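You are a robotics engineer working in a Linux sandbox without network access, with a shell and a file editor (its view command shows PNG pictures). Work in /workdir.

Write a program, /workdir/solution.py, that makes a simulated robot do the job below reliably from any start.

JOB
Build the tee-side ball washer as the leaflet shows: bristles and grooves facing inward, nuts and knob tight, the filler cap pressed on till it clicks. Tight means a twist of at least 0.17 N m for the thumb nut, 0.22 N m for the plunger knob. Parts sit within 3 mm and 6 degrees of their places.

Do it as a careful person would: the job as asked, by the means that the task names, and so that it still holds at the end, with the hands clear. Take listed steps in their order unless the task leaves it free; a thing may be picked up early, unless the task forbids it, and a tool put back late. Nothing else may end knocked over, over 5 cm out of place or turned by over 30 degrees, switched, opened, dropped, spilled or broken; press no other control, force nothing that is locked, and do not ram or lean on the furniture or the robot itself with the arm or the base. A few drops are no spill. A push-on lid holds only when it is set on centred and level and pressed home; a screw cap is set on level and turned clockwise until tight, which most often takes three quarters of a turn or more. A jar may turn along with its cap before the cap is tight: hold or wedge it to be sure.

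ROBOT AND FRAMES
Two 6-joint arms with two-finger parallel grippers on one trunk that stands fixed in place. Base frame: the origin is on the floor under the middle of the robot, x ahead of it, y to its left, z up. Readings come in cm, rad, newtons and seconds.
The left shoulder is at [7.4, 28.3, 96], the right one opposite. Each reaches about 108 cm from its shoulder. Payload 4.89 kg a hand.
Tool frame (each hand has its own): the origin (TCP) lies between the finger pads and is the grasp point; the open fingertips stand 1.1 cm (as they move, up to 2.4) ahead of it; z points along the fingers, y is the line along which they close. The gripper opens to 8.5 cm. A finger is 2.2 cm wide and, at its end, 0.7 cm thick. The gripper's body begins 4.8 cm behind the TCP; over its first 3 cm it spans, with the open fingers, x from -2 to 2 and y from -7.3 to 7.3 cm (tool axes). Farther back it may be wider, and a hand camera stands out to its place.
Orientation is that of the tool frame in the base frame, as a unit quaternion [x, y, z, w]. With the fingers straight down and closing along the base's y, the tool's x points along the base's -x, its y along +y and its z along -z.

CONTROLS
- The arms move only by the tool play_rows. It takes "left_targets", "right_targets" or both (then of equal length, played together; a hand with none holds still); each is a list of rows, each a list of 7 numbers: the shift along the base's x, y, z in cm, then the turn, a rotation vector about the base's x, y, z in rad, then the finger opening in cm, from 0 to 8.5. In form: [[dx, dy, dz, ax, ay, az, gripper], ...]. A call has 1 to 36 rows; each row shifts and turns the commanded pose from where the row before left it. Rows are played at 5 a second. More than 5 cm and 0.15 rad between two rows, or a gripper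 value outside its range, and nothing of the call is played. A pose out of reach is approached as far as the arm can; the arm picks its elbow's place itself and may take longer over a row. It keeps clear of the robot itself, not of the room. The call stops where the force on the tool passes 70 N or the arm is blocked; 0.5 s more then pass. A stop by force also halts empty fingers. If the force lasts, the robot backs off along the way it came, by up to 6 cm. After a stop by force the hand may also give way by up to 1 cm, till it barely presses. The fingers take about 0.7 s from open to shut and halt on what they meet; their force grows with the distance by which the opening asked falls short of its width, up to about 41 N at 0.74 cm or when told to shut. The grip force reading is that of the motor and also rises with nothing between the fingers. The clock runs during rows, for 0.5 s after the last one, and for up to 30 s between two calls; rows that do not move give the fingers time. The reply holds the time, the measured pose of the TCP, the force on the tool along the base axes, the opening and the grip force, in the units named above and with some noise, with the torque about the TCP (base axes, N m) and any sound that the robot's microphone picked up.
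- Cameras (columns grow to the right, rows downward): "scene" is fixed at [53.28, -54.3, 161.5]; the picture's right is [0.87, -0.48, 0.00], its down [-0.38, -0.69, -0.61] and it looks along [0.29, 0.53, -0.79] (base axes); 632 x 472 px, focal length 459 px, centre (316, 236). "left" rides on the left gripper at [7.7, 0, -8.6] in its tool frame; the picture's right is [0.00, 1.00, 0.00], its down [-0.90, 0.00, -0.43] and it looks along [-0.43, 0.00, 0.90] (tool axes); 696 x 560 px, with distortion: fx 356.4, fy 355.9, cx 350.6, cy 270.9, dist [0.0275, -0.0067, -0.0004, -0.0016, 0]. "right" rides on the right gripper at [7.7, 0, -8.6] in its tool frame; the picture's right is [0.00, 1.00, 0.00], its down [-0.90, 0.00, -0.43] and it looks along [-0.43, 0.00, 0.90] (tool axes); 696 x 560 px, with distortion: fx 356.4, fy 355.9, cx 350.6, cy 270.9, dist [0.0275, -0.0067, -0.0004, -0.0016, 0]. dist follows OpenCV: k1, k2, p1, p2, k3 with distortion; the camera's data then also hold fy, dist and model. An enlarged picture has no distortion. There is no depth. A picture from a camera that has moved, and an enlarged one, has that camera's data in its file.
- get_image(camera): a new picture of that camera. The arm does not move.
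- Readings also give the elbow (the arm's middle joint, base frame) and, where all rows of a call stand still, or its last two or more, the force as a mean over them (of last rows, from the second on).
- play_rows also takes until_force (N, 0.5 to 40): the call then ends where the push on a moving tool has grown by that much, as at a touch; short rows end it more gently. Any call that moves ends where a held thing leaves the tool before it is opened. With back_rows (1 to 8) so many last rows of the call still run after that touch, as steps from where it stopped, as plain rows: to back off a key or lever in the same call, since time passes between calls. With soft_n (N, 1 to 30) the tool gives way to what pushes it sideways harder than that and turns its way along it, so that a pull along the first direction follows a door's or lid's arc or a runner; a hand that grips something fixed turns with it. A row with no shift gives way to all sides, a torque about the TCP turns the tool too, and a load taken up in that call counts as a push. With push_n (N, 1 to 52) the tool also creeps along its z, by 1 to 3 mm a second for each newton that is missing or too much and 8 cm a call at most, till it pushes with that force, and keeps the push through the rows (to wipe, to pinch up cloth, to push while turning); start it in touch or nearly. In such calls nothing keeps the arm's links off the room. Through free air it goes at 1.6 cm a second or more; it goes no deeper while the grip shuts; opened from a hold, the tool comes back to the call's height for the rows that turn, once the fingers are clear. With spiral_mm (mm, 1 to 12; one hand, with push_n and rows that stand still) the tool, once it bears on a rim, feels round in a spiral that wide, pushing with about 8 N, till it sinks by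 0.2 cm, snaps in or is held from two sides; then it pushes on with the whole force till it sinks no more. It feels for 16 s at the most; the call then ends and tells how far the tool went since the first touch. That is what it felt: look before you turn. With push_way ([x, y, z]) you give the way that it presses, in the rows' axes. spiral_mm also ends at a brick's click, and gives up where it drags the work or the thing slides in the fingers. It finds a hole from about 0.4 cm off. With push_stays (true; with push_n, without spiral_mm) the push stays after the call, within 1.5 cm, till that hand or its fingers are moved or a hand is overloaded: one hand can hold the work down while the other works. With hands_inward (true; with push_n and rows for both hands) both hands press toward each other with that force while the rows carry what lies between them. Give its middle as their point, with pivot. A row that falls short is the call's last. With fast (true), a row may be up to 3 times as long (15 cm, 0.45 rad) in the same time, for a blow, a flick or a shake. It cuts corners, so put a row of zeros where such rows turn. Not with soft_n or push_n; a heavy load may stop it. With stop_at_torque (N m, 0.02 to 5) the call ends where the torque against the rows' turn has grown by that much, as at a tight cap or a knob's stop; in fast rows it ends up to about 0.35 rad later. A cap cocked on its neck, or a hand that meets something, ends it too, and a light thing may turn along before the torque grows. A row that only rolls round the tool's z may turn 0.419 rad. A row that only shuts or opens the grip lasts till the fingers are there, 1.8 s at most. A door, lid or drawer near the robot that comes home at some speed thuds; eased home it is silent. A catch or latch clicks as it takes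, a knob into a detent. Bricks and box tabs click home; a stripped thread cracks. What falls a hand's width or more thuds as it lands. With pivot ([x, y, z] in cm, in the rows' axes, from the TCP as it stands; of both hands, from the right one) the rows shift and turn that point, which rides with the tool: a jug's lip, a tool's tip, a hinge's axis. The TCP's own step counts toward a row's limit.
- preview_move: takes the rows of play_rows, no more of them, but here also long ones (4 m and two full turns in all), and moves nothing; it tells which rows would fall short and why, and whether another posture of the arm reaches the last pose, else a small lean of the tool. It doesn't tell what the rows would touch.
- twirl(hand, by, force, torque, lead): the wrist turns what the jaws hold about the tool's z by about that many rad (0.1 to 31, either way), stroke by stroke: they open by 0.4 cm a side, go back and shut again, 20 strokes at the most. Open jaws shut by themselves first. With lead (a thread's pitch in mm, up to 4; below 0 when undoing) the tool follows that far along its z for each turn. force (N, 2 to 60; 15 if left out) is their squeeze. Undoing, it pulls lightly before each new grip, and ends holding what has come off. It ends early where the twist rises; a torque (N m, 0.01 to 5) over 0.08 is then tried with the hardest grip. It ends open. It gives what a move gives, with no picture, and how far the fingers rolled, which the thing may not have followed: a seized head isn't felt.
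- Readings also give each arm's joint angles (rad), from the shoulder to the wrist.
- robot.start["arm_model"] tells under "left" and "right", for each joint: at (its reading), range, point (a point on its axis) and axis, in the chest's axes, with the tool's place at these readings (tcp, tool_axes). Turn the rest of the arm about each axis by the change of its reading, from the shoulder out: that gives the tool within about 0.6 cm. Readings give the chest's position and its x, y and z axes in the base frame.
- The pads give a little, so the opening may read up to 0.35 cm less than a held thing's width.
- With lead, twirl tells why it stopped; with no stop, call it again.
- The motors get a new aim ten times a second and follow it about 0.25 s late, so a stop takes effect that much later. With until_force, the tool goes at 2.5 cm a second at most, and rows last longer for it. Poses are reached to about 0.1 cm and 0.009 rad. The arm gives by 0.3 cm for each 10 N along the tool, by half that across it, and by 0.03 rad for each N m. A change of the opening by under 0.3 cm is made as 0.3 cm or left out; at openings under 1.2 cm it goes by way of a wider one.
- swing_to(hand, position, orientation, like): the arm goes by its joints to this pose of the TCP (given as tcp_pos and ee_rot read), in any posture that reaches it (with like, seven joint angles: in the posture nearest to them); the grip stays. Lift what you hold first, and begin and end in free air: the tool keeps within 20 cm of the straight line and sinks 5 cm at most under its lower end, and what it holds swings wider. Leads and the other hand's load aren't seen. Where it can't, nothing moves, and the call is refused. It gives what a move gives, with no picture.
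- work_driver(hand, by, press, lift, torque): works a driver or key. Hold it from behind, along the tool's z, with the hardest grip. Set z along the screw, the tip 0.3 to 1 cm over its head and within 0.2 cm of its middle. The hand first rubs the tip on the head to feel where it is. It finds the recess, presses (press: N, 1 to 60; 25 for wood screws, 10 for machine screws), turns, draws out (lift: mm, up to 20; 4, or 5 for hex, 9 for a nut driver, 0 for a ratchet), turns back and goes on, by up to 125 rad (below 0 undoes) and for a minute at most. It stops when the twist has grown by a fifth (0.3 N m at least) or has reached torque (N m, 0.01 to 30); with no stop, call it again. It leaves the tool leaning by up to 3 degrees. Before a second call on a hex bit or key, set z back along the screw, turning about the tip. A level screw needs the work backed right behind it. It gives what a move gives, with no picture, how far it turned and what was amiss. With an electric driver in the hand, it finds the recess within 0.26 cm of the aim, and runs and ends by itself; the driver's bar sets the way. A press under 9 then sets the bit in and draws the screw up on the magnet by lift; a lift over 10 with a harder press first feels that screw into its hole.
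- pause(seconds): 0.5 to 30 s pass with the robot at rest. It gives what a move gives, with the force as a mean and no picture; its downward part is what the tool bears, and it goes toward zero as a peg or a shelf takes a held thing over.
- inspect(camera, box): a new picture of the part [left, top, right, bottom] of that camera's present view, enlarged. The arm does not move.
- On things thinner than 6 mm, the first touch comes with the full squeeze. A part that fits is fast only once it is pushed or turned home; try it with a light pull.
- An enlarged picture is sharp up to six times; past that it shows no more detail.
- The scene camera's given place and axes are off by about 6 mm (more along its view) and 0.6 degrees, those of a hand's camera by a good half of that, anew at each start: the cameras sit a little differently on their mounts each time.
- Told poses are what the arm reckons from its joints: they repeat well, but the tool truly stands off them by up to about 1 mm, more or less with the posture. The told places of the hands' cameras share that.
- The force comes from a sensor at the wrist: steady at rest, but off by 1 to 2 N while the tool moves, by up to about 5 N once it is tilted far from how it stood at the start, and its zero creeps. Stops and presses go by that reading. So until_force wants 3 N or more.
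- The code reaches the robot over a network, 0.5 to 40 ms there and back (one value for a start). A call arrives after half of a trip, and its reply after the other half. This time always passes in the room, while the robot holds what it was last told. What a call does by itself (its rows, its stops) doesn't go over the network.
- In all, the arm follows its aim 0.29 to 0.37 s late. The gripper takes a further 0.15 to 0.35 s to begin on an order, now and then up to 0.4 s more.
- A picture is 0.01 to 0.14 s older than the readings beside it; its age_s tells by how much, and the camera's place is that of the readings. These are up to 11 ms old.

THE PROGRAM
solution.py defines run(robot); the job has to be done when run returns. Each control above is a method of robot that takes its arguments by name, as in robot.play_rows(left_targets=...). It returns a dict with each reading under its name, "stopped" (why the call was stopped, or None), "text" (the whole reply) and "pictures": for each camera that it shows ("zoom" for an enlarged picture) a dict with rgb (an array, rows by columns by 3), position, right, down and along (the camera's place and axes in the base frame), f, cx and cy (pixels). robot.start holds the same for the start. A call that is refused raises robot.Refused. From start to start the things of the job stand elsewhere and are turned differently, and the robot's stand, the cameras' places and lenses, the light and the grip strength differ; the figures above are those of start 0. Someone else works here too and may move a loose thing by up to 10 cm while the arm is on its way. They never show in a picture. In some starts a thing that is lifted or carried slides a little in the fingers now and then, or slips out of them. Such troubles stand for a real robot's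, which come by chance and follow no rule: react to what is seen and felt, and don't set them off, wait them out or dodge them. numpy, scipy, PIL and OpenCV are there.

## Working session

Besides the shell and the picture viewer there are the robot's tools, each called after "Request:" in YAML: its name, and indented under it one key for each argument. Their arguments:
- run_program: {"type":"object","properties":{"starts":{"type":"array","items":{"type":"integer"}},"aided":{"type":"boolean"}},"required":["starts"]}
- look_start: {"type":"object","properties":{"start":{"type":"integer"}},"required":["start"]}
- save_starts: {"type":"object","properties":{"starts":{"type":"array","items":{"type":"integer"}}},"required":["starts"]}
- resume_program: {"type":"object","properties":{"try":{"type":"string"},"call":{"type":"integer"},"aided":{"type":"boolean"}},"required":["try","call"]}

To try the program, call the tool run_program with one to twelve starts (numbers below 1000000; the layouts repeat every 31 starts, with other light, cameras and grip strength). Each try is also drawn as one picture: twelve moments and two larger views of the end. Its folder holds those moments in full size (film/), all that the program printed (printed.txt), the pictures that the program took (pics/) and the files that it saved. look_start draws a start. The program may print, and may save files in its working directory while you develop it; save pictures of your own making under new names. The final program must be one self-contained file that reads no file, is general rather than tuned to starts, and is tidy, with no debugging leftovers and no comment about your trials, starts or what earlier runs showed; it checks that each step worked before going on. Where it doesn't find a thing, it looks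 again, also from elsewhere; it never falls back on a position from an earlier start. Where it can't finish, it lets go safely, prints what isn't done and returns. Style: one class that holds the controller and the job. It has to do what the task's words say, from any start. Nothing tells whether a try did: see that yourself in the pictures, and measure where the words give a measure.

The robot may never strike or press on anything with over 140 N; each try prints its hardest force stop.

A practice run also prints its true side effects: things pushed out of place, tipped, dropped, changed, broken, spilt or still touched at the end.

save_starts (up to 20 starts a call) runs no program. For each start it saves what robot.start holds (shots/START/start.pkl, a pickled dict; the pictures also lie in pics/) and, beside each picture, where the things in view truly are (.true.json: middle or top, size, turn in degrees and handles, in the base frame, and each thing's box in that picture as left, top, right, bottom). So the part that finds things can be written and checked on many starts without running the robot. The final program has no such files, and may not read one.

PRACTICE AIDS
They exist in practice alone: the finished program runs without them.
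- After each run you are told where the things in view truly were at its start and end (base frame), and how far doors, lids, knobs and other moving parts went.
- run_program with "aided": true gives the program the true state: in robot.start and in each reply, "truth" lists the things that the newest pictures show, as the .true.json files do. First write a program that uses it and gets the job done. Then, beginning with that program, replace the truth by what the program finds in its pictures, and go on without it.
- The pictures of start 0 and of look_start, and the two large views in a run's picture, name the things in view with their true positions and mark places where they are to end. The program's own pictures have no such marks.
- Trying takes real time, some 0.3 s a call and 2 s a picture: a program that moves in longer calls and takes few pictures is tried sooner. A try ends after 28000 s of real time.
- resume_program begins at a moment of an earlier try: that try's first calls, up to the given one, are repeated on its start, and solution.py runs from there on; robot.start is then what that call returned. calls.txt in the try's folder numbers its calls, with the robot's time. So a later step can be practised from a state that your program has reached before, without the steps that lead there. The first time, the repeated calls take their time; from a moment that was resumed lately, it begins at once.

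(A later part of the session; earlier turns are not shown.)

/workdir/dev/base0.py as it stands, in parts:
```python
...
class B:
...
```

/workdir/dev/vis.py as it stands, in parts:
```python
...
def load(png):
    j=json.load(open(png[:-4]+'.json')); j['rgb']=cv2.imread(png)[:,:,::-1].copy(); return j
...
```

```bash
mkdir -p /workdir/src && cd /workdir/src && cat > a_geometry.py <<'EOF'
"""Builds the tee-side ball washer.

Every part has a small solid model. The hand cameras find a part by its colour, a fit of the
model's edges gives its pose, and a planner picks a grasp that suits both the place where the
part lies and the place where it belongs. Lengths are in cm, poses are 4 x 4 matrices.
"""
from types import SimpleNamespace as Record

import cv2
import numpy as np
from scipy.ndimage import gaussian_filter1d
from scipy.spatial import ConvexHull
from scipy.spatial.transform import Rotation

X, Y, Z = np.eye(3)
BENCH = 74.0                                    # height of the bench top
BENCH_X, BENCH_Y = (59.0, 118.0), (-58.0, 72.0)


# ---------------------------------------------------------------- poses

def pose(at=(0, 0, 0), turn=(0, 0, 0)):
    """A pose from a place and a rotation vector or matrix."""
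    T = np.eye(4)
    T[:3, :3] = turn if np.ndim(turn) == 2 else cv2.Rodrigues(np.array(turn, float))[0]
    T[:3, 3] = at
    return T


def level(x, y, z, degrees=0.0):
    return pose((x, y, z), Z * np.radians(degrees))


def unit(v):
    return v / (np.linalg.norm(v, axis=-1, keepdims=True) + 1e-12)


def frame(at, z, y):
    """The pose with this z axis and its y axis as near as can be to y."""
    z = unit(np.array(z, float))
    x = unit(np.cross(y, z))
    return pose(at, np.array([x, np.cross(z, x), z]).T)


def inverse(T):
    return pose(-T[:3, 3] @ T[:3, :3], T[:3, :3].T)


def apply(T, points):
    return np.asarray(points, float) @ T[:3, :3].T + T[:3, 3]


def shifted(T, by):
    return pose(T[:3, 3] + by, T[:3, :3])


def turned(T, turn, about):
    R = pose(turn=turn)[:3, :3]
    return pose(about + R @ (T[:3, 3] - about), R @ T[:3, :3])


def turn_between(A, B):
    return Rotation.from_matrix(B[:3, :3] @ A[:3, :3].T).as_rotvec()


def angle(a, b):
    return float(np.degrees(np.arccos(np.clip(unit(a) @ unit(b), -1, 1))))


def swing(a, b):
    """The shortest turn that takes direction a to direction b."""
    return unit(np.cross(a, b)) * np.radians(angle(a, b))


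def yaw_of(T):
    return float(np.degrees(np.arctan2(T[1, 0], T[0, 0])))


# ---------------------------------------------------------------- solid models

def oblong(hx, hy, r=0.0, at=(0, 0)):
    """A rectangle with round corners, counter-clockwise."""
    points = []
    for k, (sx, sy) in enumerate(((1, 1), (-1, 1), (-1, -1), (1, -1))):
        for a in (k + np.linspace(0, 1, 6 if r else 1)) * np.pi / 2:
            points.append((sx * (hx - r) + r * np.cos(a), sy * (hy - r) + r * np.sin(a)))
    return np.array(points) + at


def circle(r, at=(0, 0), sides=24):
    a = np.arange(sides) * 2 * np.pi / sides
    return np.c_[np.cos(a), np.sin(a)] * r * (1 + 3.3 / sides ** 2) + at


def ring(outline, z):
    return np.c_[outline, np.full(len(outline), z)]


def edge_samples(a, b, normal_1, normal_2, step):
    """Points along the edges a-b, each with its direction and the normals of both faces."""
    rows = [np.zeros((0, 4, 3))]
    for p, q, m, n in zip(a, b, np.broadcast_to(normal_1, a.shape), np.broadcast_to(normal_2, a.shape)):
        count = max(1, round(np.linalg.norm(q - p) / step))
        rows.append([[p + (q - p) * (i + 0.5) / count, unit(q - p), m, n] for i in range(count)])
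    return np.concatenate(rows)


def convex(corners):
    hull = ConvexHull(corners)
    middle = corners.mean(0)
    return Record(corners=corners[hull.vertices], planes=np.unique(hull.equations.round(6), axis=0),
                  middle=middle, radius=np.linalg.norm(corners - middle, axis=1).max())


def skin(solid, step=0.4):
    """Points on the surface of a convex solid."""
    low, high = solid.corners.min(0), solid.corners.max(0)
    axes = [np.linspace(a, b, int((b - a) / step) + 2) for a, b in zip(low, high)]
    grid = np.stack(np.meshgrid(*axes), -1).reshape(-1, 3)
    depth = grid @ solid.planes[:, :3].T + solid.planes[:, 3]
    outside, nearest = depth.max(1), solid.planes[depth.argmax(1), :3]
    near = (outside > -0.5 * step) & (outside < 0.6 * step)
    return (grid - outside[:, None] * nearest)[near]


def loft(rings, step, ends=(True, True), colour=None, solid=True):
    """A body through rings that rise one above the other."""
    rings = np.array(rings, float)
    onward = np.roll(rings, -1, 1)
    walls = unit(np.cross(onward[:-1] - rings[:-1], rings[1:] - rings[:-1]))
    faces = [-Z, *walls, Z]
    edges = [edge_samples(rings[i], onward[i], faces[i], faces[i + 1], step)
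             for i in range(0 if ends[0] else 1, len(rings) - (0 if ends[1] else 1))]
    edges += [edge_samples(rings[i], rings[i + 1], np.roll(wall, 1, 0), wall, step)
              for i, wall in enumerate(walls)]
    solids = [convex(rings.reshape(-1, 3))] if solid else []
    for each in solids:
        each.colour = colour
    return Record(edges=np.concatenate(edges), solids=solids)


def prism(outline, z0, z1, step, **options):
    return loft([ring(outline, z0), ring(outline, z1)], step, **options)


def lathe(profile, step, at=(0, 0), sides=24, **options):
    return loft([ring(circle(r, at, sides), z) for r, z in profile], step, **options)


def filler(outline, z0, z1, colour=None):
    """A solid without edges of its own."""
    return Record(edges=np.zeros((0, 4, 3)), solids=prism(outline, z0, z1, 9, colour=colour).solids)


def mouth(outline, z, facing, step):
    """The rim of a hole in a face that looks up (facing 1) or down (-1)."""
    a = ring(outline, z)
    b = np.roll(a, -1, 0)
    return Record(edges=edge_samples(a, b, facing * Z, unit(np.cross(Z, b - a)), step), solids=[])


def moved(piece, T):
    edges = piece.edges @ T[:3, :3].T
    edges[:, 0] += T[:3, 3]
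    solids = [convex(apply(T, solid.corners)) for solid in piece.solids]
    for new, old in zip(solids, piece.solids):
        new.colour = old.colour
    return Record(edges=edges, solids=solids)


def model(*pieces):
    solids = [solid for piece in pieces for solid in piece.solids]
    corners = np.concatenate([solid.corners for solid in solids])
    low, high = corners.min(0), corners.max(0)
    cloud = np.concatenate([skin(solid) for solid in solids])
    return Record(edges=np.concatenate([piece.edges for piece in pieces]), solids=solids, corners=corners,
                  middle=(low + high) / 2, half=(high - low) / 2, cloud=cloud,
                  radius=np.linalg.norm(corners - (low + high) / 2, axis=1).max())


def mirrored(quarter):
    """A whole outline from its part in the first quadrant."""
    quarter = np.array(quarter, float)
    half = np.r_[quarter, quarter[::-1] * (-1, 1)]
    return np.r_[half, -half]


FLOOR, FLANGE, STUD_TOP = 1.2, 11.8, 15.1       # heights in the tub
STUDS = ((4.42, 4.37), (-4.42, 4.37), (-5.72, -4.26), (5.72, -4.26))
NECK = (0.0, -3.57)
PLATE = oblong(6.82, 5.46, 1.0)
CAVITY = mirrored([(4.28, 1.17), (2.56, 1.17), (2.56, 0.77), (2.27, 0.77), (2.27, 2.75), (2.52, 2.75),
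                   (2.52, 3.53), (0.2, 3.53), (0.2, 2.75), (0.45, 2.75), (0.45, 2.4)])
RAIL = np.array([(0.8, 1.1), (-0.8, 1.1), (-0.8, 0.575), (-0.3, 0.575), (-0.3, -0.575), (-0.8, -0.575),
                 (-0.8, -1.1), (0.8, -1.1)])
KNOB_HEAD = [(1.125, 1.7), (1.6, 2.0), (1.87, 2.4), (1.94, 2.8), (1.85, 3.25), (1.55, 3.7), (0.95, 4.1)]

MODELS = {
    'tub': model(
        prism(oblong(7.5, 6.0, 1.0), 0, 1.0, 0.8, colour='green'),
        filler(oblong(4.9, 4.05, 0.8), 1.0, 11.0, 'green'),
        prism(PLATE, 11.0, FLANGE, 0.4, colour='green'),
        mouth(CAVITY, FLANGE, 1, 0.4),
        *[lathe([(0.3, FLANGE), (0.3, 15.0), (0.22, STUD_TOP)], 0.25, at, 12, ends=(False, True))
          for at in STUDS]),
    'block': model(prism(oblong(11.0, 7.5, 0.5), 0, 4.0, 0.6, colour='wood')),
    'strip': model(
        prism(oblong(1.1, 0.325), 0, 11.6, 0.2, colour='blue'),
        filler(oblong(0.75, 0.775, at=(0, -1.1)), 0.3, 9.6)),
    'rail': model(
        prism(RAIL, 0, 11.6, 0.2, solid=False),
        filler(oblong(0.55, 1.1, at=(0.25, 0)), 0, 11.6, 'white'),
        *[filler(oblong(0.25, 0.2625, at=(-0.55, y)), 0, 11.6, 'white') for y in (-0.8375, 0.8375)]),
    'paddle': model(
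        loft([ring(oblong(3.0, 0.5), 0), ring(oblong(3.0, 0.5), 13.7), ring(oblong(2.8, 0.3), 14.1)], 0.3,
             colour='yellow'),
        *[moved(mouth(circle(2.2, (0, 4.8)), 0.5 * side, side, 0.5), pose(turn=X * np.pi / 2))
          for side in (1, -1)],
        lathe([(0.4, 14.1), (0.4, 16.2), (0.3, 16.3)], 0.25, sides=12, ends=(False, True))),
    'gasket': model(
        prism(PLATE, 0, 0.4, 0.4, solid=False),
        *[mouth(oblong(4.46, 3.67), z, facing, 0.4) for z, facing in ((0, -1), (0.4, 1))],
        *[mouth(circle(0.38, at, 16), z, facing, 0.4) for at in STUDS for z, facing in ((0, -1), (0.4, 1))],
        *[filler(oblong(1.18, 5.46, 1.0, (x, 0)), 0, 0.4, 'red') for x in (-5.64, 5.64)],
        *[filler(oblong(5.8, 0.895, at=(0, y)), 0, 0.4, 'red') for y in (-4.565, 4.565)]),
    'cover': model(
        prism(PLATE, 0, 1.6, 0.4, colour='green'),
        prism(oblong(3.79, 1.3, 0.4), 1.6, 3.2, 0.4, ends=(False, True), colour='green'),
        mouth(oblong(3.15, 0.62), 3.2, 1, 0.4),
        lathe([(0.8, 1.6), (0.8, 2.29)], 0.4, NECK, ends=(False, True), colour='green'),
        mouth(circle(0.59, NECK), 2.29, 1, 0.4),
        *[mouth(circle(0.37, at), 1.6, 1, 0.4) for at in STUDS]),
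    'nut': model(
        lathe([(0.9, 0), (0.9, 0.2)], 0.2, sides=32, ends=(True, False), colour='brass'),
        lathe([(1.14, 0.2), (1.14, 1.08)], 0.15, sides=40, colour='brass'),
        mouth(circle(0.34), 1.08, 1, 0.2), mouth(circle(0.34), 0, -1, 0.2)),
    'cap': model(
        lathe([(1.2, 0), (1.2, 1.3)], 0.15, sides=40, colour='black'),
        mouth(circle(0.82), 0, -1, 0.2)),
    'bumper': model(
        prism(oblong(3.8, 1.4, 0.5), 0, 0.9, 0.25, colour='black'),
        mouth(circle(0.45), 0.9, 1, 0.2), mouth(circle(0.45), 0, -1, 0.2)),
    'knob': model(
        lathe([(1.125, 0), (1.125, 1.7)], 0.2, sides=32, ends=(True, False), colour='red'),
        lathe(KNOB_HEAD, 0.3, sides=40, ends=(False, True), colour='red'),
        mouth(circle(0.44), 0, -1, 0.2)),
}
EOF
cat > b_vision.py <<'EOF'


# ---------------------------------------------------------------- pictures

def make_view(picture, mount):
    """A picture with its camera; mount.error is that camera's correction."""
    axes = np.array([picture['right'], picture['down'], picture['along']], float).T
    levels = [np.asarray(picture['rgb'], np.float32)]
    for _ in range(4):
        levels.append(cv2.pyrDown(levels[-1]))
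    return Record(levels=levels, told=pose(picture['position'], Rotation.from_matrix(axes).as_matrix()),
                  mount=mount, f=np.array([picture['f'], picture.get('fy', picture['f'])], float),
                  centre=np.array([picture['cx'], picture['cy']]) - 0.5,
                  size=np.array(levels[0].shape[1::-1]), hidden=[], colours=None)


def camera_of(view):
    return view.told @ view.mount.error


def project(view, points):
    C = camera_of(view)
    q = (np.asarray(points, float) - C[:3, 3]) @ C[:3, :3]
    return q[..., :2] / np.maximum(q[..., 2:], 0.1) * view.f + view.centre


def rays(view, pixels):
    n = (np.asarray(pixels, float) - view.centre) / view.f
    return unit(np.concatenate([n, np.ones_like(n[..., :1])], -1) @ camera_of(view)[:3, :3].T)


def at_height(view, pixels, z):
    eye, d = camera_of(view)[:3, 3], rays(view, pixels)
    return eye + d * (z - eye[2]) / np.minimum(d[..., 2:], -1e-3)


def sample(image, pixels):
    pixels = np.asarray(pixels, np.float32)
    return cv2.remap(image, pixels[..., 0], pixels[..., 1], cv2.INTER_LINEAR, borderMode=cv2.BORDER_REPLICATE)


def in_picture(view, pixels, border=3):
    return ((pixels > border) & (pixels < view.size - 1 - border)).all(-1)


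def screened(points, eye, bodies):
    """Which points are hidden from the eye by the bodies: (solids, pose, margin) each."""
    hidden = np.zeros(len(points), bool)
    for solids, T, margin in bodies:
        start = (points - T[:3, 3]) @ T[:3, :3]
        way = (eye - T[:3, 3]) @ T[:3, :3] - start
        along = unit(way)
        for solid in solids:
            to = solid.middle - start
            aside = (to * to).sum(1) - np.maximum((to * along).sum(1), 0) ** 2
            near = np.flatnonzero((aside < (solid.radius + margin) ** 2) & ~hidden)
            if len(near):
                outside = start[near] @ solid.planes[:, :3].T + solid.planes[:, 3] - margin
                rate = way[near] @ solid.planes[:, :3].T
                cut = -outside / np.where(abs(rate) < 1e-9, 1e-9, rate)
                enter = np.where(rate <= -1e-9, cut, 0).max(1).clip(0)
                leave = np.where(rate > -1e-9, cut, 1).min(1).clip(None, 1)
                hidden[near[enter < leave]] = True
    return hidden


def visible_edges(view, kind, T, others):
    """The model's edge samples that show in a view, and which of them are outlines."""
    shape, eye = MODELS[kind], camera_of(view)[:3, 3]
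    edges = shape.edges
    to_eye = apply(inverse(T), eye) - edges[:, 0]
    front_1, front_2 = (to_eye * edges[:, 2]).sum(1) > 0, (to_eye * edges[:, 3]).sum(1) > 0
    outline = front_1 != front_2
    keep = outline | (front_1 & ((edges[:, 2] * edges[:, 3]).sum(1) < 0.6))
    edges, outline = edges[keep], outline[keep]
    points = apply(T, edges[:, 0])
    keep = in_picture(view, project(view, points))
    bodies = [(shape.solids, T, -0.025)] + view.hidden + [(MODELS[o.kind].solids, o.pose, 0.03) for o in others]
    keep[keep] = ~screened(points[keep], eye, bodies)
    return edges[keep], outline[keep]


def find_edges(view, points, directions, reach):
    """The strongest near edge across each sample: its pixel, its normal and its strength."""
    pixels = project(view, points)
    along = unit(project(view, points + 0.01 * directions) - pixels)
    normal = along[:, ::-1] * (-1, 1)
    scale = view.f[0] / np.linalg.norm(points.mean(0) - camera_of(view)[:3, 3])
    reach = max(reach * scale, 2.0)
    octave = int(np.clip(np.log2(reach / 4), 0, 4))
    step = 0.5 * 2 ** octave
    count = int(reach / step) + 4
    across = np.arange(-count, count + 1) * step
    line = pixels[:, None] + across[None, :, None] * normal[:, None]
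    profile = sum(sample(view.levels[octave], (line + k * step * along[:, None]) / 2 ** octave)
                  for k in (-3, 0, 3)) / 3
    slope = np.linalg.norm(gaussian_filter1d(profile, 1.4, axis=1, order=1), axis=2)
    peak = np.zeros_like(slope, bool)
    peak[:, 1:-1] = (slope[:, 1:-1] >= slope[:, :-2]) & (slope[:, 1:-1] > slope[:, 2:])
    merit = np.sqrt(slope) * peak * np.exp(-0.5 * (across / reach) ** 2) * (abs(across) <= reach)
    best, rows = merit.argmax(1).clip(1, len(across) - 2), np.arange(len(points))
    a, b, c = (slope[rows, best + k] for k in (-1, 0, 1))
    offset = across[best] + step * np.clip(0.5 * (a - c) / (a - 2 * b + c - 1e-9), -1, 1)
    return pixels + offset[:, None] * normal, along, b * (merit[rows, best] > 0), 1 / scale


def fit(views, kind, T, spread, reaches, others=(), axes=np.eye(3), pivot=None, mount=None):
    """Fits a model's edges to the views.

    spread tells how far the pose may be off: three shifts and three turns, in the given axes and about
    the pivot. With a mount, that camera's correction is fitted too. The result has the pose, the share
    of the model's edges that were found, and their number.
    """
    T = T.copy()
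    centre = MODELS[kind].middle if pivot is None else apply(inverse(T), pivot)
    stiffness = 1 / np.square(np.r_[spread, [0.4] * 3, [0.008] * 3][:12 if mount else 6])
    gone = np.zeros(len(stiffness))
    for reach in reaches:
        about, slopes, gaps, noise, strong, chosen = apply(T, centre), [], [], [], [], []
        for view in views:
            edges, outline = visible_edges(view, kind, T, others)
            if reach > 0.08:
                edges, outline = edges[outline], outline[outline]
            if len(edges) < 4:
                continue
            points, C = apply(T, edges[:, 0]), camera_of(view)
            pixels, along, strength, pixel_size = find_edges(view, points, edges[:, 1] @ T[:3, :3].T, reach)
            normal = unit(np.cross(rays(view, pixels), rays(view, pixels + along)))
            slope = [normal @ axes, np.cross(points - about, normal) @ axes]
            if mount:
                slope += [-normal @ C[:3, :3], -np.cross(points - C[:3, 3], normal) @ C[:3, :3]]
            slopes.append(np.hstack(slope))
            gaps.append(((points - C[:3, 3]) * normal).sum(1))
            noise.append(np.full(len(points), 0.012 + 0.5 * pixel_size))
            strong.append(strength > 1.3)
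            chosen.append(outline)
        if not slopes:
            return Record(pose=T, found=0.0, count=0, gap=1.0)
        slopes, gaps, noise, strong, chosen = map(np.concatenate, (slopes, gaps, noise, strong, chosen))
        width, step = np.maximum(noise, reach / 4), np.zeros(len(gone))
        for _ in range(8):
            weight = strong * np.where(chosen, 1, 0.5) / (width ** 2 + (gaps + slopes @ step) ** 2) / 4
            step = -np.linalg.solve((slopes.T * weight) @ slopes + np.diag(stiffness),
                                    (slopes.T * weight) @ gaps + stiffness * gone)
        gone += step
        T = shifted(turned(T, axes @ step[3:6], about), axes @ step[:3])
        if mount:
            mount.error = mount.error @ pose(step[6:9], step[9:])
    left = abs(gaps + slopes @ step)
    hit = strong & (left < 1.6 * noise)
    return Record(pose=T, found=float(hit[chosen].mean()) if chosen.any() else 0.0, count=int(chosen.sum()),
                  creases=float(hit[~chosen].mean()) if (~chosen).any() else 0.0,
                  gap=float(np.median(left[strong])) if strong.any() else 1.0)
EOF
cd /workdir; cat > dev/lib.py <<'EOF'
import glob,json,sys,time,pickle
src=''.join(open(f).read() for f in sorted(glob.glob('/workdir/src/[a-y]_*.py')))
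exec(compile(src,'main','exec'))
np.set_printoptions(precision=3,suppress=True,linewidth=170)
def loadpic(png):
    j=json.load(open(png[:-4]+'.json')); j['rgb']=cv2.imread(png)[:,:,::-1].copy(); return j
def overlay(view,items,k=1,others=()):
    im=cv2.resize(view.levels[0].astype(np.uint8)[:,:,::-1],None,fx=k,fy=k,interpolation=cv2.INTER_CUBIC)
    for kind,T in items:
        e,o=visible_edges(view,kind,T,others)
        for u,oo in zip((project(view,apply(T,e[:,0]))+.5)*k-.5,o):
            cv2.circle(im,(int(u[0]*16),int(u[1]*16)),18,(255,0,255) if oo else (255,255,0),-1,cv2.LINE_AA,4)
    return im
def mont(ims,cols,name,scale=1):
    ims=[cv2.resize(i,None,fx=scale,fy=scale,interpolation=cv2.INTER_AREA if scale<1 else cv2.INTER_CUBIC) for i in ims]
    h=max(i.shape[0] for i in ims);w=max(i.shape[1] for i in ims)
    M=np.zeros((((len(ims)+cols-1)//cols)*h,cols*w,3),np.uint8)
    for k,i in enumerate(ims): M[(k//cols)*h:(k//cols)*h+i.shape[0],(k%cols)*w:(k%cols)*w+i.shape[1]]=i
    cv2.imwrite(name,M)
def truth(s):
    seen={}
    for c in ['scene','left','right']:
        for t in json.load(open(f'/workdir/shots/{s%31}/pics/000_{c}.true.json'))['things']:
            seen.setdefault((t['name'],tuple(t['centre'])),t)
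    return list(seen.values())
def ps(T): return f"{T[:3,3]} yaw {yaw_of(T):.2f} tilt {angle(T[:3,2],Z):.2f}"
EOF
cat > dev/u1.py <<'EOF'
import time; t=time.time()
exec(open('/workdir/dev/lib.py').read())
print('load',time.time()-t,{k:(len(m.edges),len(m.cloud)) for k,m in MODELS.items()})
for x in truth(9): print(x['name'],x['centre'],x['yaw'],x['tilt'],x['size'])
tb=[x for x in truth(9) if 'tub' in x['name']][0]
fs=sorted(glob.glob('runs/006_start9/pics/*_zoom.png'))
for sel in [range(15),[0,2,4,7],[0,2,5,12,13],[1,3,10,13],[0,12,13]]:
    m=Record(error=np.eye(4)); V=[make_view(loadpic(fs[i]),m) for i in sel]
    T=level(*tb['centre'][:2],74,tb['yaw']); t=time.time()
    r=fit(V,'tub',T,[2,2,0.02,0.002,0.002,0.3],[0.8,0.6,0.4,0.25,0.15,0.08,0.06,0.04,0.04],mount=m)
    print(ps(r.pose),round(r.found,2),r.count,round(r.creases,2),round(r.gap,4),m.error[:3,3],turn_between(np.eye(4),m.error)*1000,round(time.time()-t,2))
    if len(sel)==15:
        mont([overlay(V[i],[('tub',r.pose)]) for i in (0,3,6,10,12,13)],3,'dev/a.png')
        pickle.dump(m.error,open('dev/m9.pkl','wb'))
        for v in V:
            q=fit([v],'tub',r.pose,[2,2,0.005,0.0005,0.0005,0.3],[0.15,0.08,0.06,0.04,0.04]); print('   ',q.pose[:3,3]-r.pose[:3,3],round(yaw_of(q.pose)-yaw_of(r.pose),2),round(q.found,2))
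EOF
python dev/u1.py
```

```text
load 0.5720005035400391 {'tub': (1348, 8760), 'block': (440, 6326), 'strip': (288, 908), 'rail': (550, 1044), 'paddle': (506, 1558), 'gasket': (556, 1788), 'cover': (728, 3196), 'nut': (432, 202), 'cap': (464, 188), 'bumper': (316, 424), 'knob': (992, 468)}
washer tub [72.2, 19.3, 81.5] -87.0 0 [15.0, 12.0, 15.1]
brush strip [77.5, 48.8, 80.4] -84.0 1 [2.2, 2.2, 11.6]
brush strip [78.0, 43.9, 80.4] -84.0 1 [2.2, 2.2, 11.6]
brush strip [78.5, 38.9, 80.4] -84.0 1 [2.2, 2.2, 11.6]
brush strip [79.0, 33.9, 80.4] -84.0 1 [2.2, 2.2, 11.6]
guide rail [69.8, 49.1, 80.4] -84.0 0 [1.6, 2.2, 11.6]
guide rail [70.2, 44.6, 80.4] -84.0 0 [1.6, 2.2, 11.6]
ball paddle [71.1, 35.6, 82.8] -84.0 0 [6.0, 1.0, 16.3]
lid gasket [95.5, 20.8, 74.2] 96.0 0 [13.6, 10.9, 0.4]
washer cover [70.2, -0.8, 75.6] -92.0 0 [13.6, 10.9, 3.2]
splash bumper [88.2, -33.0, 74.4] -153.0 0 [7.6, 2.8, 0.9]
thumb nut [79.4, -10.1, 74.5] 155.0 0 [2.3, 2.3, 1.1]
thumb nut [64.0, -34.0, 74.5] 132.0 0 [2.3, 2.3, 1.1]
thumb nut [66.0, -17.3, 75.5] 127.0 0 [2.3, 2.3, 1.1]
thumb nut [61.3, -9.4, 74.5] 131.0 0 [2.3, 2.3, 1.1]
plunger knob [71.8, -34.9, 76.0] -150.0 180 [3.9, 3.9, 4.1]
[72.198 19.358 73.975] yaw -86.70 tilt 0.23 0.85 4594 0.69 0.0185 [ 0.144 -0.123  0.261] [ 6.784 -0.78  -5.047] 0.34
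    [-0.053 -0.027  0.002] -0.01 0.91
    [-0.003  0.007  0.003] 0.04 0.88
    [0.002 0.019 0.002] 0.05 0.95
    [-0.    -0.004  0.   ] 0.01 0.81
    [ 0.038  0.003 -0.   ] 0.0 0.84
    [-0.002  0.024 -0.002] -0.03 0.86
    [0.    0.006 0.   ] -0.03 0.96
    [-0.016  0.013  0.   ] 0.02 0.88
    [ 0.007 -0.027 -0.001] 0.02 0.96
    [ 0.014  0.002 -0.001] -0.01 0.87
    [ 0.012  0.013 -0.001] 0.0 0.84
    [-0.004  0.     0.001] 0.03 0.89
    [ 0.009 -0.027 -0.   ] 0.06 0.92
    [-0.009 -0.033  0.001] -0.05 0.88
    [-0.009  0.001 -0.001] 0.03 0.87
[72.227 19.334 74.001] yaw -86.75 tilt 0.10 0.87 1254 0.73 0.0187 [ 0.165 -0.084  0.237] [ 6.739 -1.052 -4.528] 0.09
[72.196 19.333 73.961] yaw -86.66 tilt 0.16 0.84 1505 0.66 0.02 [ 0.087 -0.143  0.269] [ 6.811  1.711 -5.815] 0.1
[72.182 19.328 73.996] yaw -86.37 tilt 0.17 0.87 1292 0.73 0.0172 [ 0.019 -0.093  0.248] [ 7.255  4.681 -8.9  ] 0.09
[72.204 19.293 74.007] yaw -86.71 tilt 0.15 0.89 944 0.72 0.0157 [ 0.107 -0.023  0.244] [ 9.121 -0.244 -4.524] 0.06
```

View /workdir/dev/a.png

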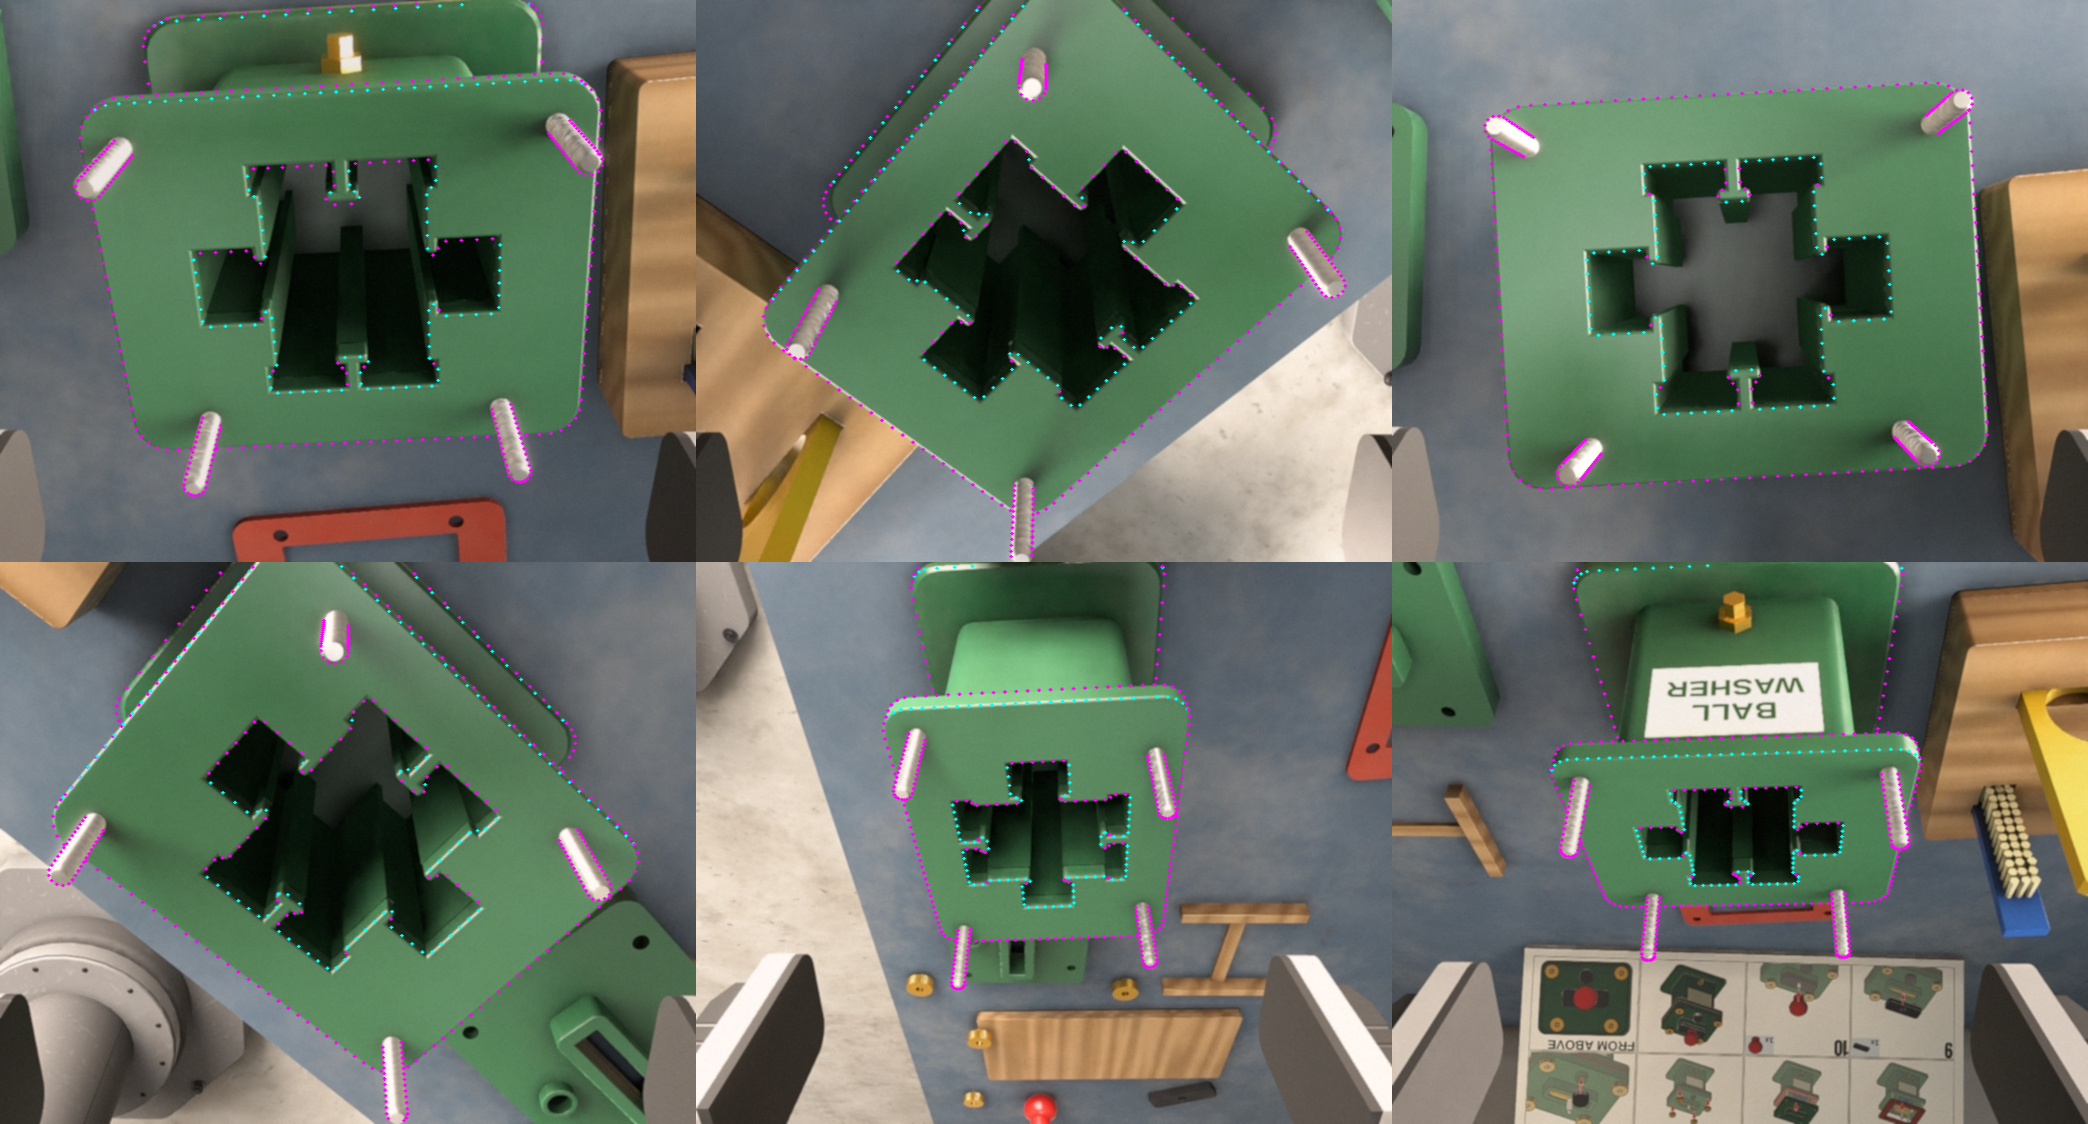

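```bash
cd /workdir/src && cat > d_arm.py <<'EOF'


# ---------------------------------------------------------------- arm and gripper

CAMERA = frame((7.6, 0, -8.7), (-0.43, 0, 0.903), (-0.903, 0, -0.43))      # in the tool frame
TOOL_LENGTH, WRIST_LINK, SIDE_STEP = 24.2, 10.0, 13.4
STRETCH, ROLL = 80.6, 2.97                      # limits of shoulder-to-wrist distance and last joint
WIDE = 8.5


def posture(hand, at, z):
    """The wrist of an arm whose tool stands at a place and points along z."""
    wrist = at - TOOL_LENGTH * z
    d = wrist - hand.base
    heading = np.arctan2(d[1], d[0]) + hand.side * np.arcsin(min(1, SIDE_STEP / np.hypot(d[0], d[1])))
    ahead = np.array([np.cos(heading), np.sin(heading), 0])
    link = unit(np.cross(z, np.cross(Z, ahead)))
    heel = wrist - WRIST_LINK * link
    stretch = np.hypot((heel - hand.base) @ ahead, heel[2] - hand.base[2])
    return Record(wrist=wrist, heel=heel, link=link, ahead=ahead, stretch=stretch)


def roll_of(hand, T):
    link = posture(hand, T[:3, 3], T[:3, 2]).link
    return float(np.arctan2(np.cross(-link, T[:3, 0]) @ T[:3, 2], -link @ T[:3, 0]))


def rolled(hand, at, z, roll):
    """The tool pose at which the last joint stands at roll."""
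    link = posture(hand, at, z).link
    return frame(at, z, np.sin(roll) * link - np.cos(roll) * np.cross(z, link))


def reaches(hand, T, spare=0.0):
    return (24 < posture(hand, T[:3, 3], T[:3, 2]).stretch < STRETCH - spare
            and abs(roll_of(hand, T)) < ROLL - 0.03 * spare and T[2, 2] < -0.3)


def fingertip(opening):
    """How far the fingertips stand ahead of the TCP."""
    return float(np.sqrt(5.75 ** 2 - (3.7 - (WIDE - opening) / 2) ** 2) - 3.3)


def gripper_boxes(opening):
    """Rows of x, y and z ranges in the tool frame, and the room that each box wants."""
    tip, inner = fingertip(opening), opening / 2
    rows = [(-2.0, 2.0, -7.3, 7.3, -11.0, -7.0, 0.4), (-2.0, 2.0, -3.8, 3.8, -7.0, -5.2, 0.3),
            (-4.2, 4.2, -4.2, 4.2, -20.0, -10.8, 0.5), (2.0, 10.3, -1.8, 1.8, -12.0, -8.6, 0.5),
            (-5.7, -2.0, -2.5, 2.5, -12.4, -8.7, 0.5)]
    for x, thick, back, front, room in ((1.1, 0.7, tip - 0.6, tip, 0), (1.1, 1.3, tip - 4.3, tip - 0.6, 0),
                                        (1.9, 3.2, -7.0, tip - 4.0, 0.2)):
        rows += [(-x, x, inner, inner + thick, back, front, room), (-x, x, -inner - thick, -inner, back, front, room)]
    rows = np.array(rows)
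    low, high = rows[:, 0:6:2], rows[:, 1:6:2]
    signs = np.array([(x, y, z) for x in (-1, 1) for y in (-1, 1) for z in (-1, 1)])
    middle, half = (low + high) / 2, (high - low) / 2
    return Record(middle=middle, half=half, room=rows[:, 6], corners=middle[:, None] + half[:, None] * signs)


def box_distance(points, middle, half):
    if not len(points):
        return 99.0
    out = abs(points - middle) - half
    return float((np.linalg.norm(out.clip(0), axis=1) + out.max(1).clip(None, 0)).min())


def clearance(hand, T, boxes, cloud, enough=3.0):
    """The room between the hand and the cloud, and between the hand and the bench."""
    corners = apply(T, boxes.corners)
    arm = posture(hand, T[:3, 3], T[:3, 2])
    joints = np.array([arm.wrist, arm.heel])
    over_bench = min((corners[..., 2].min(1) - boxes.room).min(), joints[:, 2].min() - 8) - BENCH
    high = cloud[cloud[:, 2] > joints[:, 2].min() - 8 - enough]
    room = min([enough] + [box_distance(high, joint, 0) - 8 for joint in joints])
    low, top = corners.min((0, 1)) - enough, corners.max((0, 1)) + enough
    cloud = cloud[cloud[:, 2] > low[2]]
    local = apply(inverse(T), cloud[((cloud > low) & (cloud < top)).all(1)])
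    for middle, half, wanted in zip(boxes.middle, boxes.half, boxes.room):
        near = local[abs(local[:, 2] - middle[2]) < half[2] + enough]
        room = min(room, box_distance(near, middle, half) - wanted)
    return room, over_bench


def load_clearance(kind, T, cloud, enough=3.0):
    """The room around a carried thing, the bench included."""
    shape = MODELS[kind]
    bottom = apply(T, shape.corners)[:, 2].min()
    near = apply(inverse(T), cloud[cloud[:, 2] > bottom - enough])
    return min(enough, bottom - BENCH, box_distance(near, shape.middle, shape.half))


def glide(hand, A, B, step=4.6, turn=0.14):
    """Poses from A to B, slower at both ends, with the last joint going the direct way."""
    roll_a, roll_b = roll_of(hand, A), roll_of(hand, B)
    lean = swing(A[:3, 2], B[:3, 2])

    def between(s):
        z = pose(turn=lean * s)[:3, :3] @ A[:3, 2]
        return rolled(hand, A[:3, 3] + s * (B[:3, 3] - A[:3, 3]), z, roll_a + s * (roll_b - roll_a))

    probes = [between(s) for s in np.linspace(0, 1, 9)]
    fastest = 8 * max(np.linalg.norm(turn_between(a, b)) for a, b in zip(probes, probes[1:]))
    count = int(np.ceil(max(np.linalg.norm(B[:3, 3] - A[:3, 3]) / step, fastest / turn) - 0.02))
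    if count <= 0:
        return []
    return [between(s) for s in (np.arange(count) + 0.5) / count] + [B]


def line(A, B, step=1.0, turn=0.1):
    """Evenly spaced poses along the straight way from A to B."""
    shift, rotation = B[:3, 3] - A[:3, 3], turn_between(A, B)
    count = max(1, int(np.ceil(max(np.linalg.norm(shift) / step, np.linalg.norm(rotation) / turn))))
    return [shifted(turned(A, rotation * s, A[:3, 3]), shift * s) for s in np.arange(1, count + 1) / count]


def drawn_in(hand, T):
    """The pose, moved toward the shoulder as far as needed to be within reach."""
    at, z, roll = T[:3, 3].copy(), T[:3, 2], roll_of(hand, T)
    for _ in range(40):
        arm = posture(hand, at, z)
        if arm.stretch < STRETCH:
            break
        at -= 0.7 * arm.ahead
    return rolled(hand, at, z, roll)
EOF
cat > m_core.py <<'EOF'


class Washer:
    """The controller and the job."""

    def __init__(self, robot):
        self.robot = robot
        self.reading = robot.start
        chest = pose(robot.start['chest position'], np.array(robot.start['chest axes'], float).T)
        self.hands = []
        for name, side in (('left', 1), ('right', -1)):
            lens = robot.start['pictures'][name]
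            self.hands.append(Record(
                name=name, side=side, base=apply(chest, robot.start['arm_model'][name]['point'][0]),
                opening=WIDE, held=None, grip=None, mount=Record(error=np.eye(4)), f=lens['f'],
                centre=np.array([lens['cx'], lens['cy']]), size=np.array(np.shape(lens['rgb'])[1::-1])))
        self.left, self.right = self.hands
        self.things = []
        self.fixed = np.zeros((0, 3))

    # ------------------------------------------------------------ moving

    def read(self, hand, what):
        return np.array(self.reading[f'{hand.name}_{what}'], float)

    def tool(self, hand):
        return pose(self.read(hand, 'tcp_pos'), Rotation.from_quat(self.read(hand, 'ee_rot')).as_matrix())

    def rows(self, hand, poses):
        poses = [self.tool(hand), *poses]
        return [[*map(float, b[:3, 3] - a[:3, 3]), *map(float, turn_between(a, b)), float(hand.opening)]
                for a, b in zip(poses, poses[1:])]

    def send(self, rows, **options):
        """Plays the rows of one or both hands; tells why they stopped, or None."""
        count = max(map(len, rows.values()))
        rows = {f'{name}_targets': r + [[0] * 6 + r[-1][6:]] * (count - len(r)) for name, r in rows.items()}
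        for first in range(0, count, 36):
            self.reading = self.robot.play_rows(**{k: r[first:first + 36] for k, r in rows.items()}, **options)
            if self.reading['stopped']:
                return self.reading['stopped']
        return None

    def play(self, hand, poses, opening=None, **options):
        if opening is not None:
            hand.opening = float(np.clip(opening, 0, WIDE))
        return self.send({hand.name: self.rows(hand, poses or [self.tool(hand)])}, **options)

    def look(self, hand, at=None, radius=None):
        """A picture without distortion: of the whole view, or enlarged around a place."""
        T, half = self.tool(hand), hand.size / 2
        middle = half
        if at is not None:
            q = apply(inverse(T @ CAMERA), at)
            half = half * np.clip(hand.f * radius * np.linalg.norm(q) / max(q[2], 1) ** 2 / half[1], 1 / 6, 1)
            middle = np.clip(q[:2] / max(q[2], 1) * hand.f + hand.centre, half, hand.size - half)
        box = [int(round(v)) for v in (*(middle - half), *(middle + half))]
        view = make_view(self.robot.inspect(camera=hand.name, box=box)['pictures']['zoom'], hand.mount)
        fingers = gripper_boxes(float(self.read(hand, 'opening'))).corners[5:]
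        view.hidden = [([convex(corners) for corners in fingers], T, 0.06)]
        return view

    def survey_views(self):
        views = []
        for places in ((48, -14), (16, -46)):
            rows = {}
            for hand, y in zip(self.hands, places):
                hand.opening = WIDE
                goal = frame((72, y, 120), (0.2, 0, -1), Y)
                rows[hand.name] = self.rows(hand, glide(hand, self.tool(hand), goal) + [goal])
            self.send(rows)
            views += [self.look(hand) for hand in self.hands]
        return views
EOF
cd /workdir; cat > dev/build.sh <<'EOF'
#!/bin/bash
cd /workdir; cat $(ls src/[a-y]_*.py) ${1:+dev/$1} > solution.py; python -m py_compile solution.py && wc -l solution.py
EOF
chmod +x dev/build.sh
cat > dev/x_survey.py <<'EOF'
def run(robot):
    w=Washer(robot)
    v=w.survey_views()
    print(w.reading['clock'],w.reading['stopped'],w.tool(w.left)[:3,3],w.tool(w.right)[:3,3])
    robot.get_image(camera='right')
EOF
dev/build.sh x_survey.py
```

```text
602 solution.py
```

Request:
run_program:
  starts: [0,2,5,6]

```text
start 0: the program ran to its end; ended at 5 s after 7 calls; force stops 0; side effects: none; picture: runs/010_start0/film.png
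truly, at the start (base frame, cm): washer tub middle [86.9, 20.0, 81.5], turned 177.0 degrees; brush strip middle [73.8, 47.2, 80.4], turned -91.0 degrees; brush strip middle [73.7, 42.2, 80.4], turned -91.0 degrees; brush strip middle [73.6, 37.2, 80.4], turned -91.0 degrees; brush strip middle [73.6, 32.2, 80.4], turned -91.0 degrees; guide rail middle [66.1, 48.3, 80.4], turned -91.0 degrees; guide rail middle [66.1, 43.8, 80.4], turned -91.0 degrees; ball paddle middle [65.9, 34.8, 82.8], turned -91.0 degrees; lid gasket middle [91.7, -8.9, 74.9], turned 9.0 degrees; washer cover middle [66.5, -2.6, 75.6], turned -31.0 degrees; splash bumper middle [87.6, -28.9, 75.4], turned -62.0 degrees; thumb nut middle [82.0, 4.8, 74.5], turned -100.0 degrees; thumb nut middle [96.2, -26.6, 74.5], turned -97.0 degrees; thumb nut middle [62.9, 17.8, 74.5], turned -54.0 degrees; thumb nut middle [71.1, -26.5, 75.5], turned -78.0 degrees; plunger knob middle [76.1, -37.0, 76.0], turned -62.0 degrees
truly, at the end (base frame, cm): washer tub middle [86.9, 20.0, 81.5], turned 177.0 degrees; brush strip middle [73.8, 47.2, 80.4], turned -91.0 degrees; brush strip middle [73.7, 42.2, 80.4], turned -91.0 degrees; brush strip middle [73.6, 37.2, 80.4], turned -91.0 degrees; brush strip middle [73.6, 32.2, 80.4], turned -91.0 degrees; guide rail middle [66.1, 48.3, 80.4], turned -91.0 degrees; guide rail middle [66.1, 43.8, 80.4], turned -91.0 degrees; ball paddle middle [65.9, 34.8, 82.8], turned -91.0 degrees; lid gasket middle [91.7, -8.9, 74.9], turned 9.0 degrees; washer cover middle [66.5, -2.6, 75.6], turned -31.0 degrees; splash bumper middle [87.6, -28.9, 75.4], turned -62.0 degrees; thumb nut middle [82.0, 4.8, 74.5], turned -100.0 degrees; thumb nut middle [96.2, -26.6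, 74.5], turned -97.0 degrees; thumb nut middle [62.9, 17.8, 74.5], turned -54.0 degrees; thumb nut middle [71.1, -26.5, 75.5], turned -78.0 degrees; plunger knob middle [76.1, -37.0, 76.0], turned -62.0 degrees
4.8 None [ 71.99  15.94 120.06] [ 71.94 -45.98 120.  ]

start 2: the program ran to its end; ended at 5 s after 7 calls; force stops 0; side effects: none; picture: runs/010_start2/film.png
truly, at the start (base frame, cm): washer tub middle [88.1, 13.6, 81.5], turned 15.0 degrees; brush strip middle [79.0, 43.6, 80.4], turned -91.0 degrees; brush strip middle [78.9, 38.6, 80.4], turned -91.0 degrees; brush strip middle [78.8, 33.6, 80.4], turned -91.0 degrees; brush strip middle [78.7, 28.6, 80.4], turned -91.0 degrees; guide rail middle [71.4, 44.7, 80.4], turned -91.0 degrees; guide rail middle [71.3, 40.2, 80.4], turned -91.0 degrees; ball paddle middle [71.1, 31.2, 82.8], turned -91.0 degrees; lid gasket middle [95.7, -9.8, 75.4], turned -95.0 degrees; washer cover middle [74.8, -7.3, 75.6], turned -139.0 degrees; splash bumper middle [86.8, -23.9, 75.4], turned 164.0 degrees; thumb nut middle [73.4, 19.2, 74.5], turned 52.0 degrees; thumb nut middle [67.6, -38.4, 74.5], turned 29.0 degrees; thumb nut middle [71.0, -26.3, 75.5], turned 141.0 degrees; thumb nut middle [94.8, -30.5, 75.1], turned -127.0 degrees; plunger knob middle [101.7, 7.1, 76.0], turned 12.0 degrees
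truly, at the end (base frame, cm): washer tub middle [88.1, 13.6, 81.5], turned 15.0 degrees; brush strip middle [79.0, 43.6, 80.4], turned -91.0 degrees; brush strip middle [78.9, 38.6, 80.4], turned -91.0 degrees; brush strip middle [78.8, 33.6, 80.4], turned -91.0 degrees; brush strip middle [78.7, 28.6, 80.4], turned -91.0 degrees; guide rail middle [71.4, 44.7, 80.4], turned -91.0 degrees; guide rail middle [71.3, 40.2, 80.4], turned -91.0 degrees; ball paddle middle [71.1, 31.2, 82.8], turned -91.0 degrees; lid gasket middle [95.7, -9.8, 75.4], turned -95.0 degrees; washer cover middle [74.8, -7.3, 75.6], turned -139.0 degrees; splash bumper middle [86.8, -23.9, 75.4], turned 164.0 degrees; thumb nut middle [73.4, 19.2, 74.5], turned 52.0 degrees; thumb nut middle [67.6, -38.4, 74.5], turned 29.0 degrees; thumb nut middle [71.0, -26.3, 75.5], turned 141.0 degrees; thumb nut middle [94.8, -30.5, 75.1], turned -127.0 degrees; plunger knob middle [101.7, 7.1, 76.0], turned 12.0 degrees
4.8 None [ 71.94  15.98 120.01] [ 71.99 -46.04 120.  ]

start 5: the program ran to its end; ended at 6 s after 7 calls; force stops 0; side effects: none; picture: runs/010_start5/film.png
truly, at the start (base frame, cm): washer tub middle [86.6, 8.2, 81.5], turned -23.0 degrees; brush strip middle [95.9, 37.1, 80.4], turned -103.0 degrees; brush strip middle [94.8, 32.2, 80.4], turned -103.0 degrees; brush strip middle [93.6, 27.4, 80.4], turned -103.0 degrees; brush strip middle [92.5, 22.5, 80.4], turned -103.0 degrees; guide rail middle [88.7, 39.8, 80.4], turned -103.0 degrees; guide rail middle [87.7, 35.5, 80.4], turned -103.0 degrees; ball paddle middle [85.6, 26.7, 82.8], turned -103.0 degrees; lid gasket middle [91.9, -8.5, 74.9], turned 5.0 degrees; washer cover middle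 [73.3, -11.2, 75.6], turned 97.0 degrees; splash bumper middle [68.2, -39.2, 75.2], turned 57.0 degrees; thumb nut middle [62.8, -20.3, 74.5], turned 17.0 degrees; thumb nut middle [74.5, -25.4, 75.5], turned 120.0 degrees; thumb nut middle [96.0, -42.7, 74.5], turned -153.0 degrees; thumb nut middle [89.7, -42.0, 74.5], turned -58.0 degrees; plunger knob middle [80.8, -43.9, 76.0], turned 35.0 degrees
truly, at the end (base frame, cm): washer tub middle [86.6, 8.2, 81.5], turned -23.0 degrees; brush strip middle [95.9, 37.1, 80.4], turned -103.0 degrees; brush strip middle [94.8, 32.2, 80.4], turned -103.0 degrees; brush strip middle [93.6, 27.4, 80.4], turned -103.0 degrees; brush strip middle [92.5, 22.5, 80.4], turned -103.0 degrees; guide rail middle [88.7, 39.8, 80.4], turned -103.0 degrees; guide rail middle [87.7, 35.5, 80.4], turned -103.0 degrees; ball paddle middle [85.6, 26.7, 82.8], turned -103.0 degrees; lid gasket middle [91.9, -8.5, 74.9], turned 5.0 degrees; washer cover middle [73.3, -11.2, 75.6], turned 97.0 degrees; splash bumper middle [68.2, -39.2, 75.2], turned 57.0 degrees; thumb nut middle [62.8, -20.3, 74.5], turned 17.0 degrees; thumb nut middle [74.5, -25.4, 75.5], turned 120.0 degrees; thumb nut middle [96.0, -42.7, 74.5], turned -153.0 degrees; thumb nut middle [89.7, -42.0, 74.5], turned -58.0 degrees; plunger knob middle [80.8, -43.9, 76.0], turned 35.0 degrees
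5.7 None [ 72.    16.06 120.01] [ 71.96 -45.98 120.  ]

start 6: the program ran to its end; ended at 5 s after 7 calls; force stops 0; side effects: none; picture: runs/010_start6/film.png
truly, at the start (base frame, cm): washer tub middle [76.7, -2.2, 81.5], turned -11.0 degrees; brush strip middle [83.0, 28.3, 80.4], turned -92.0 degrees; brush strip middle [82.9, 23.3, 80.4], turned -92.0 degrees; brush strip middle [82.8, 18.3, 80.4], turned -92.0 degrees; brush strip middle [82.7, 13.3, 80.4], turned -92.0 degrees; guide rail middle [75.4, 29.5, 80.4], turned -92.0 degrees; guide rail middle [75.3, 25.0, 80.4], turned -92.0 degrees; ball paddle middle [75.1, 16.0, 82.8], turned -92.0 degrees; lid gasket middle [99.6, -22.7, 74.9], turned -99.0 degrees; washer cover middle [74.3, -24.3, 75.6], turned -41.0 degrees; splash bumper middle [89.0, -54.3, 75.0], turned -11.0 degrees; thumb nut middle [99.0, -49.1, 75.5], turned -94.0 degrees; thumb nut middle [67.4, -39.1, 74.5], turned -138.0 degrees; thumb nut middle [78.4, -48.5, 75.0], turned 110.0 degrees; thumb nut middle [71.6, -53.4, 74.5], turned -163.0 degrees; plunger knob middle [87.8, -24.9, 76.0], turned 57.0 degrees
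truly, at the end (base frame, cm): washer tub middle [76.7, -2.2, 81.5], turned -11.0 degrees; brush strip middle [83.0, 28.3, 80.4], turned -92.0 degrees; brush strip middle [82.9, 23.3, 80.4], turned -92.0 degrees; brush strip middle [82.8, 18.3, 80.4], turned -92.0 degrees; brush strip middle [82.7, 13.3, 80.4], turned -92.0 degrees; guide rail middle [75.4, 29.5, 80.4], turned -92.0 degrees; guide rail middle [75.3, 25.0, 80.4], turned -92.0 degrees; ball paddle middle [75.1, 16.0, 82.8], turned -92.0 degrees; lid gasket middle [99.6, -22.7, 74.9], turned -99.0 degrees; washer cover middle [74.3, -24.3, 75.6], turned -41.0 degrees; splash bumper middle [89.0, -54.3, 75.0], turned -11.0 degrees; thumb nut middle [99.0, -49.1, 75.5], turned -94.0 degrees; thumb nut middle [67.4, -39.1, 74.5], turned -138.0 degrees; thumb nut middle [78.4, -48.5, 75.0], turned 110.0 degrees; thumb nut middle [71.6, -53.4, 74.5], turned -163.0 degrees; plunger knob middle [87.8, -24.9, 76.0], turned 57.0 degrees
5.1 None [ 71.97  15.97 119.97] [ 72.01 -46.04 119.96]
```

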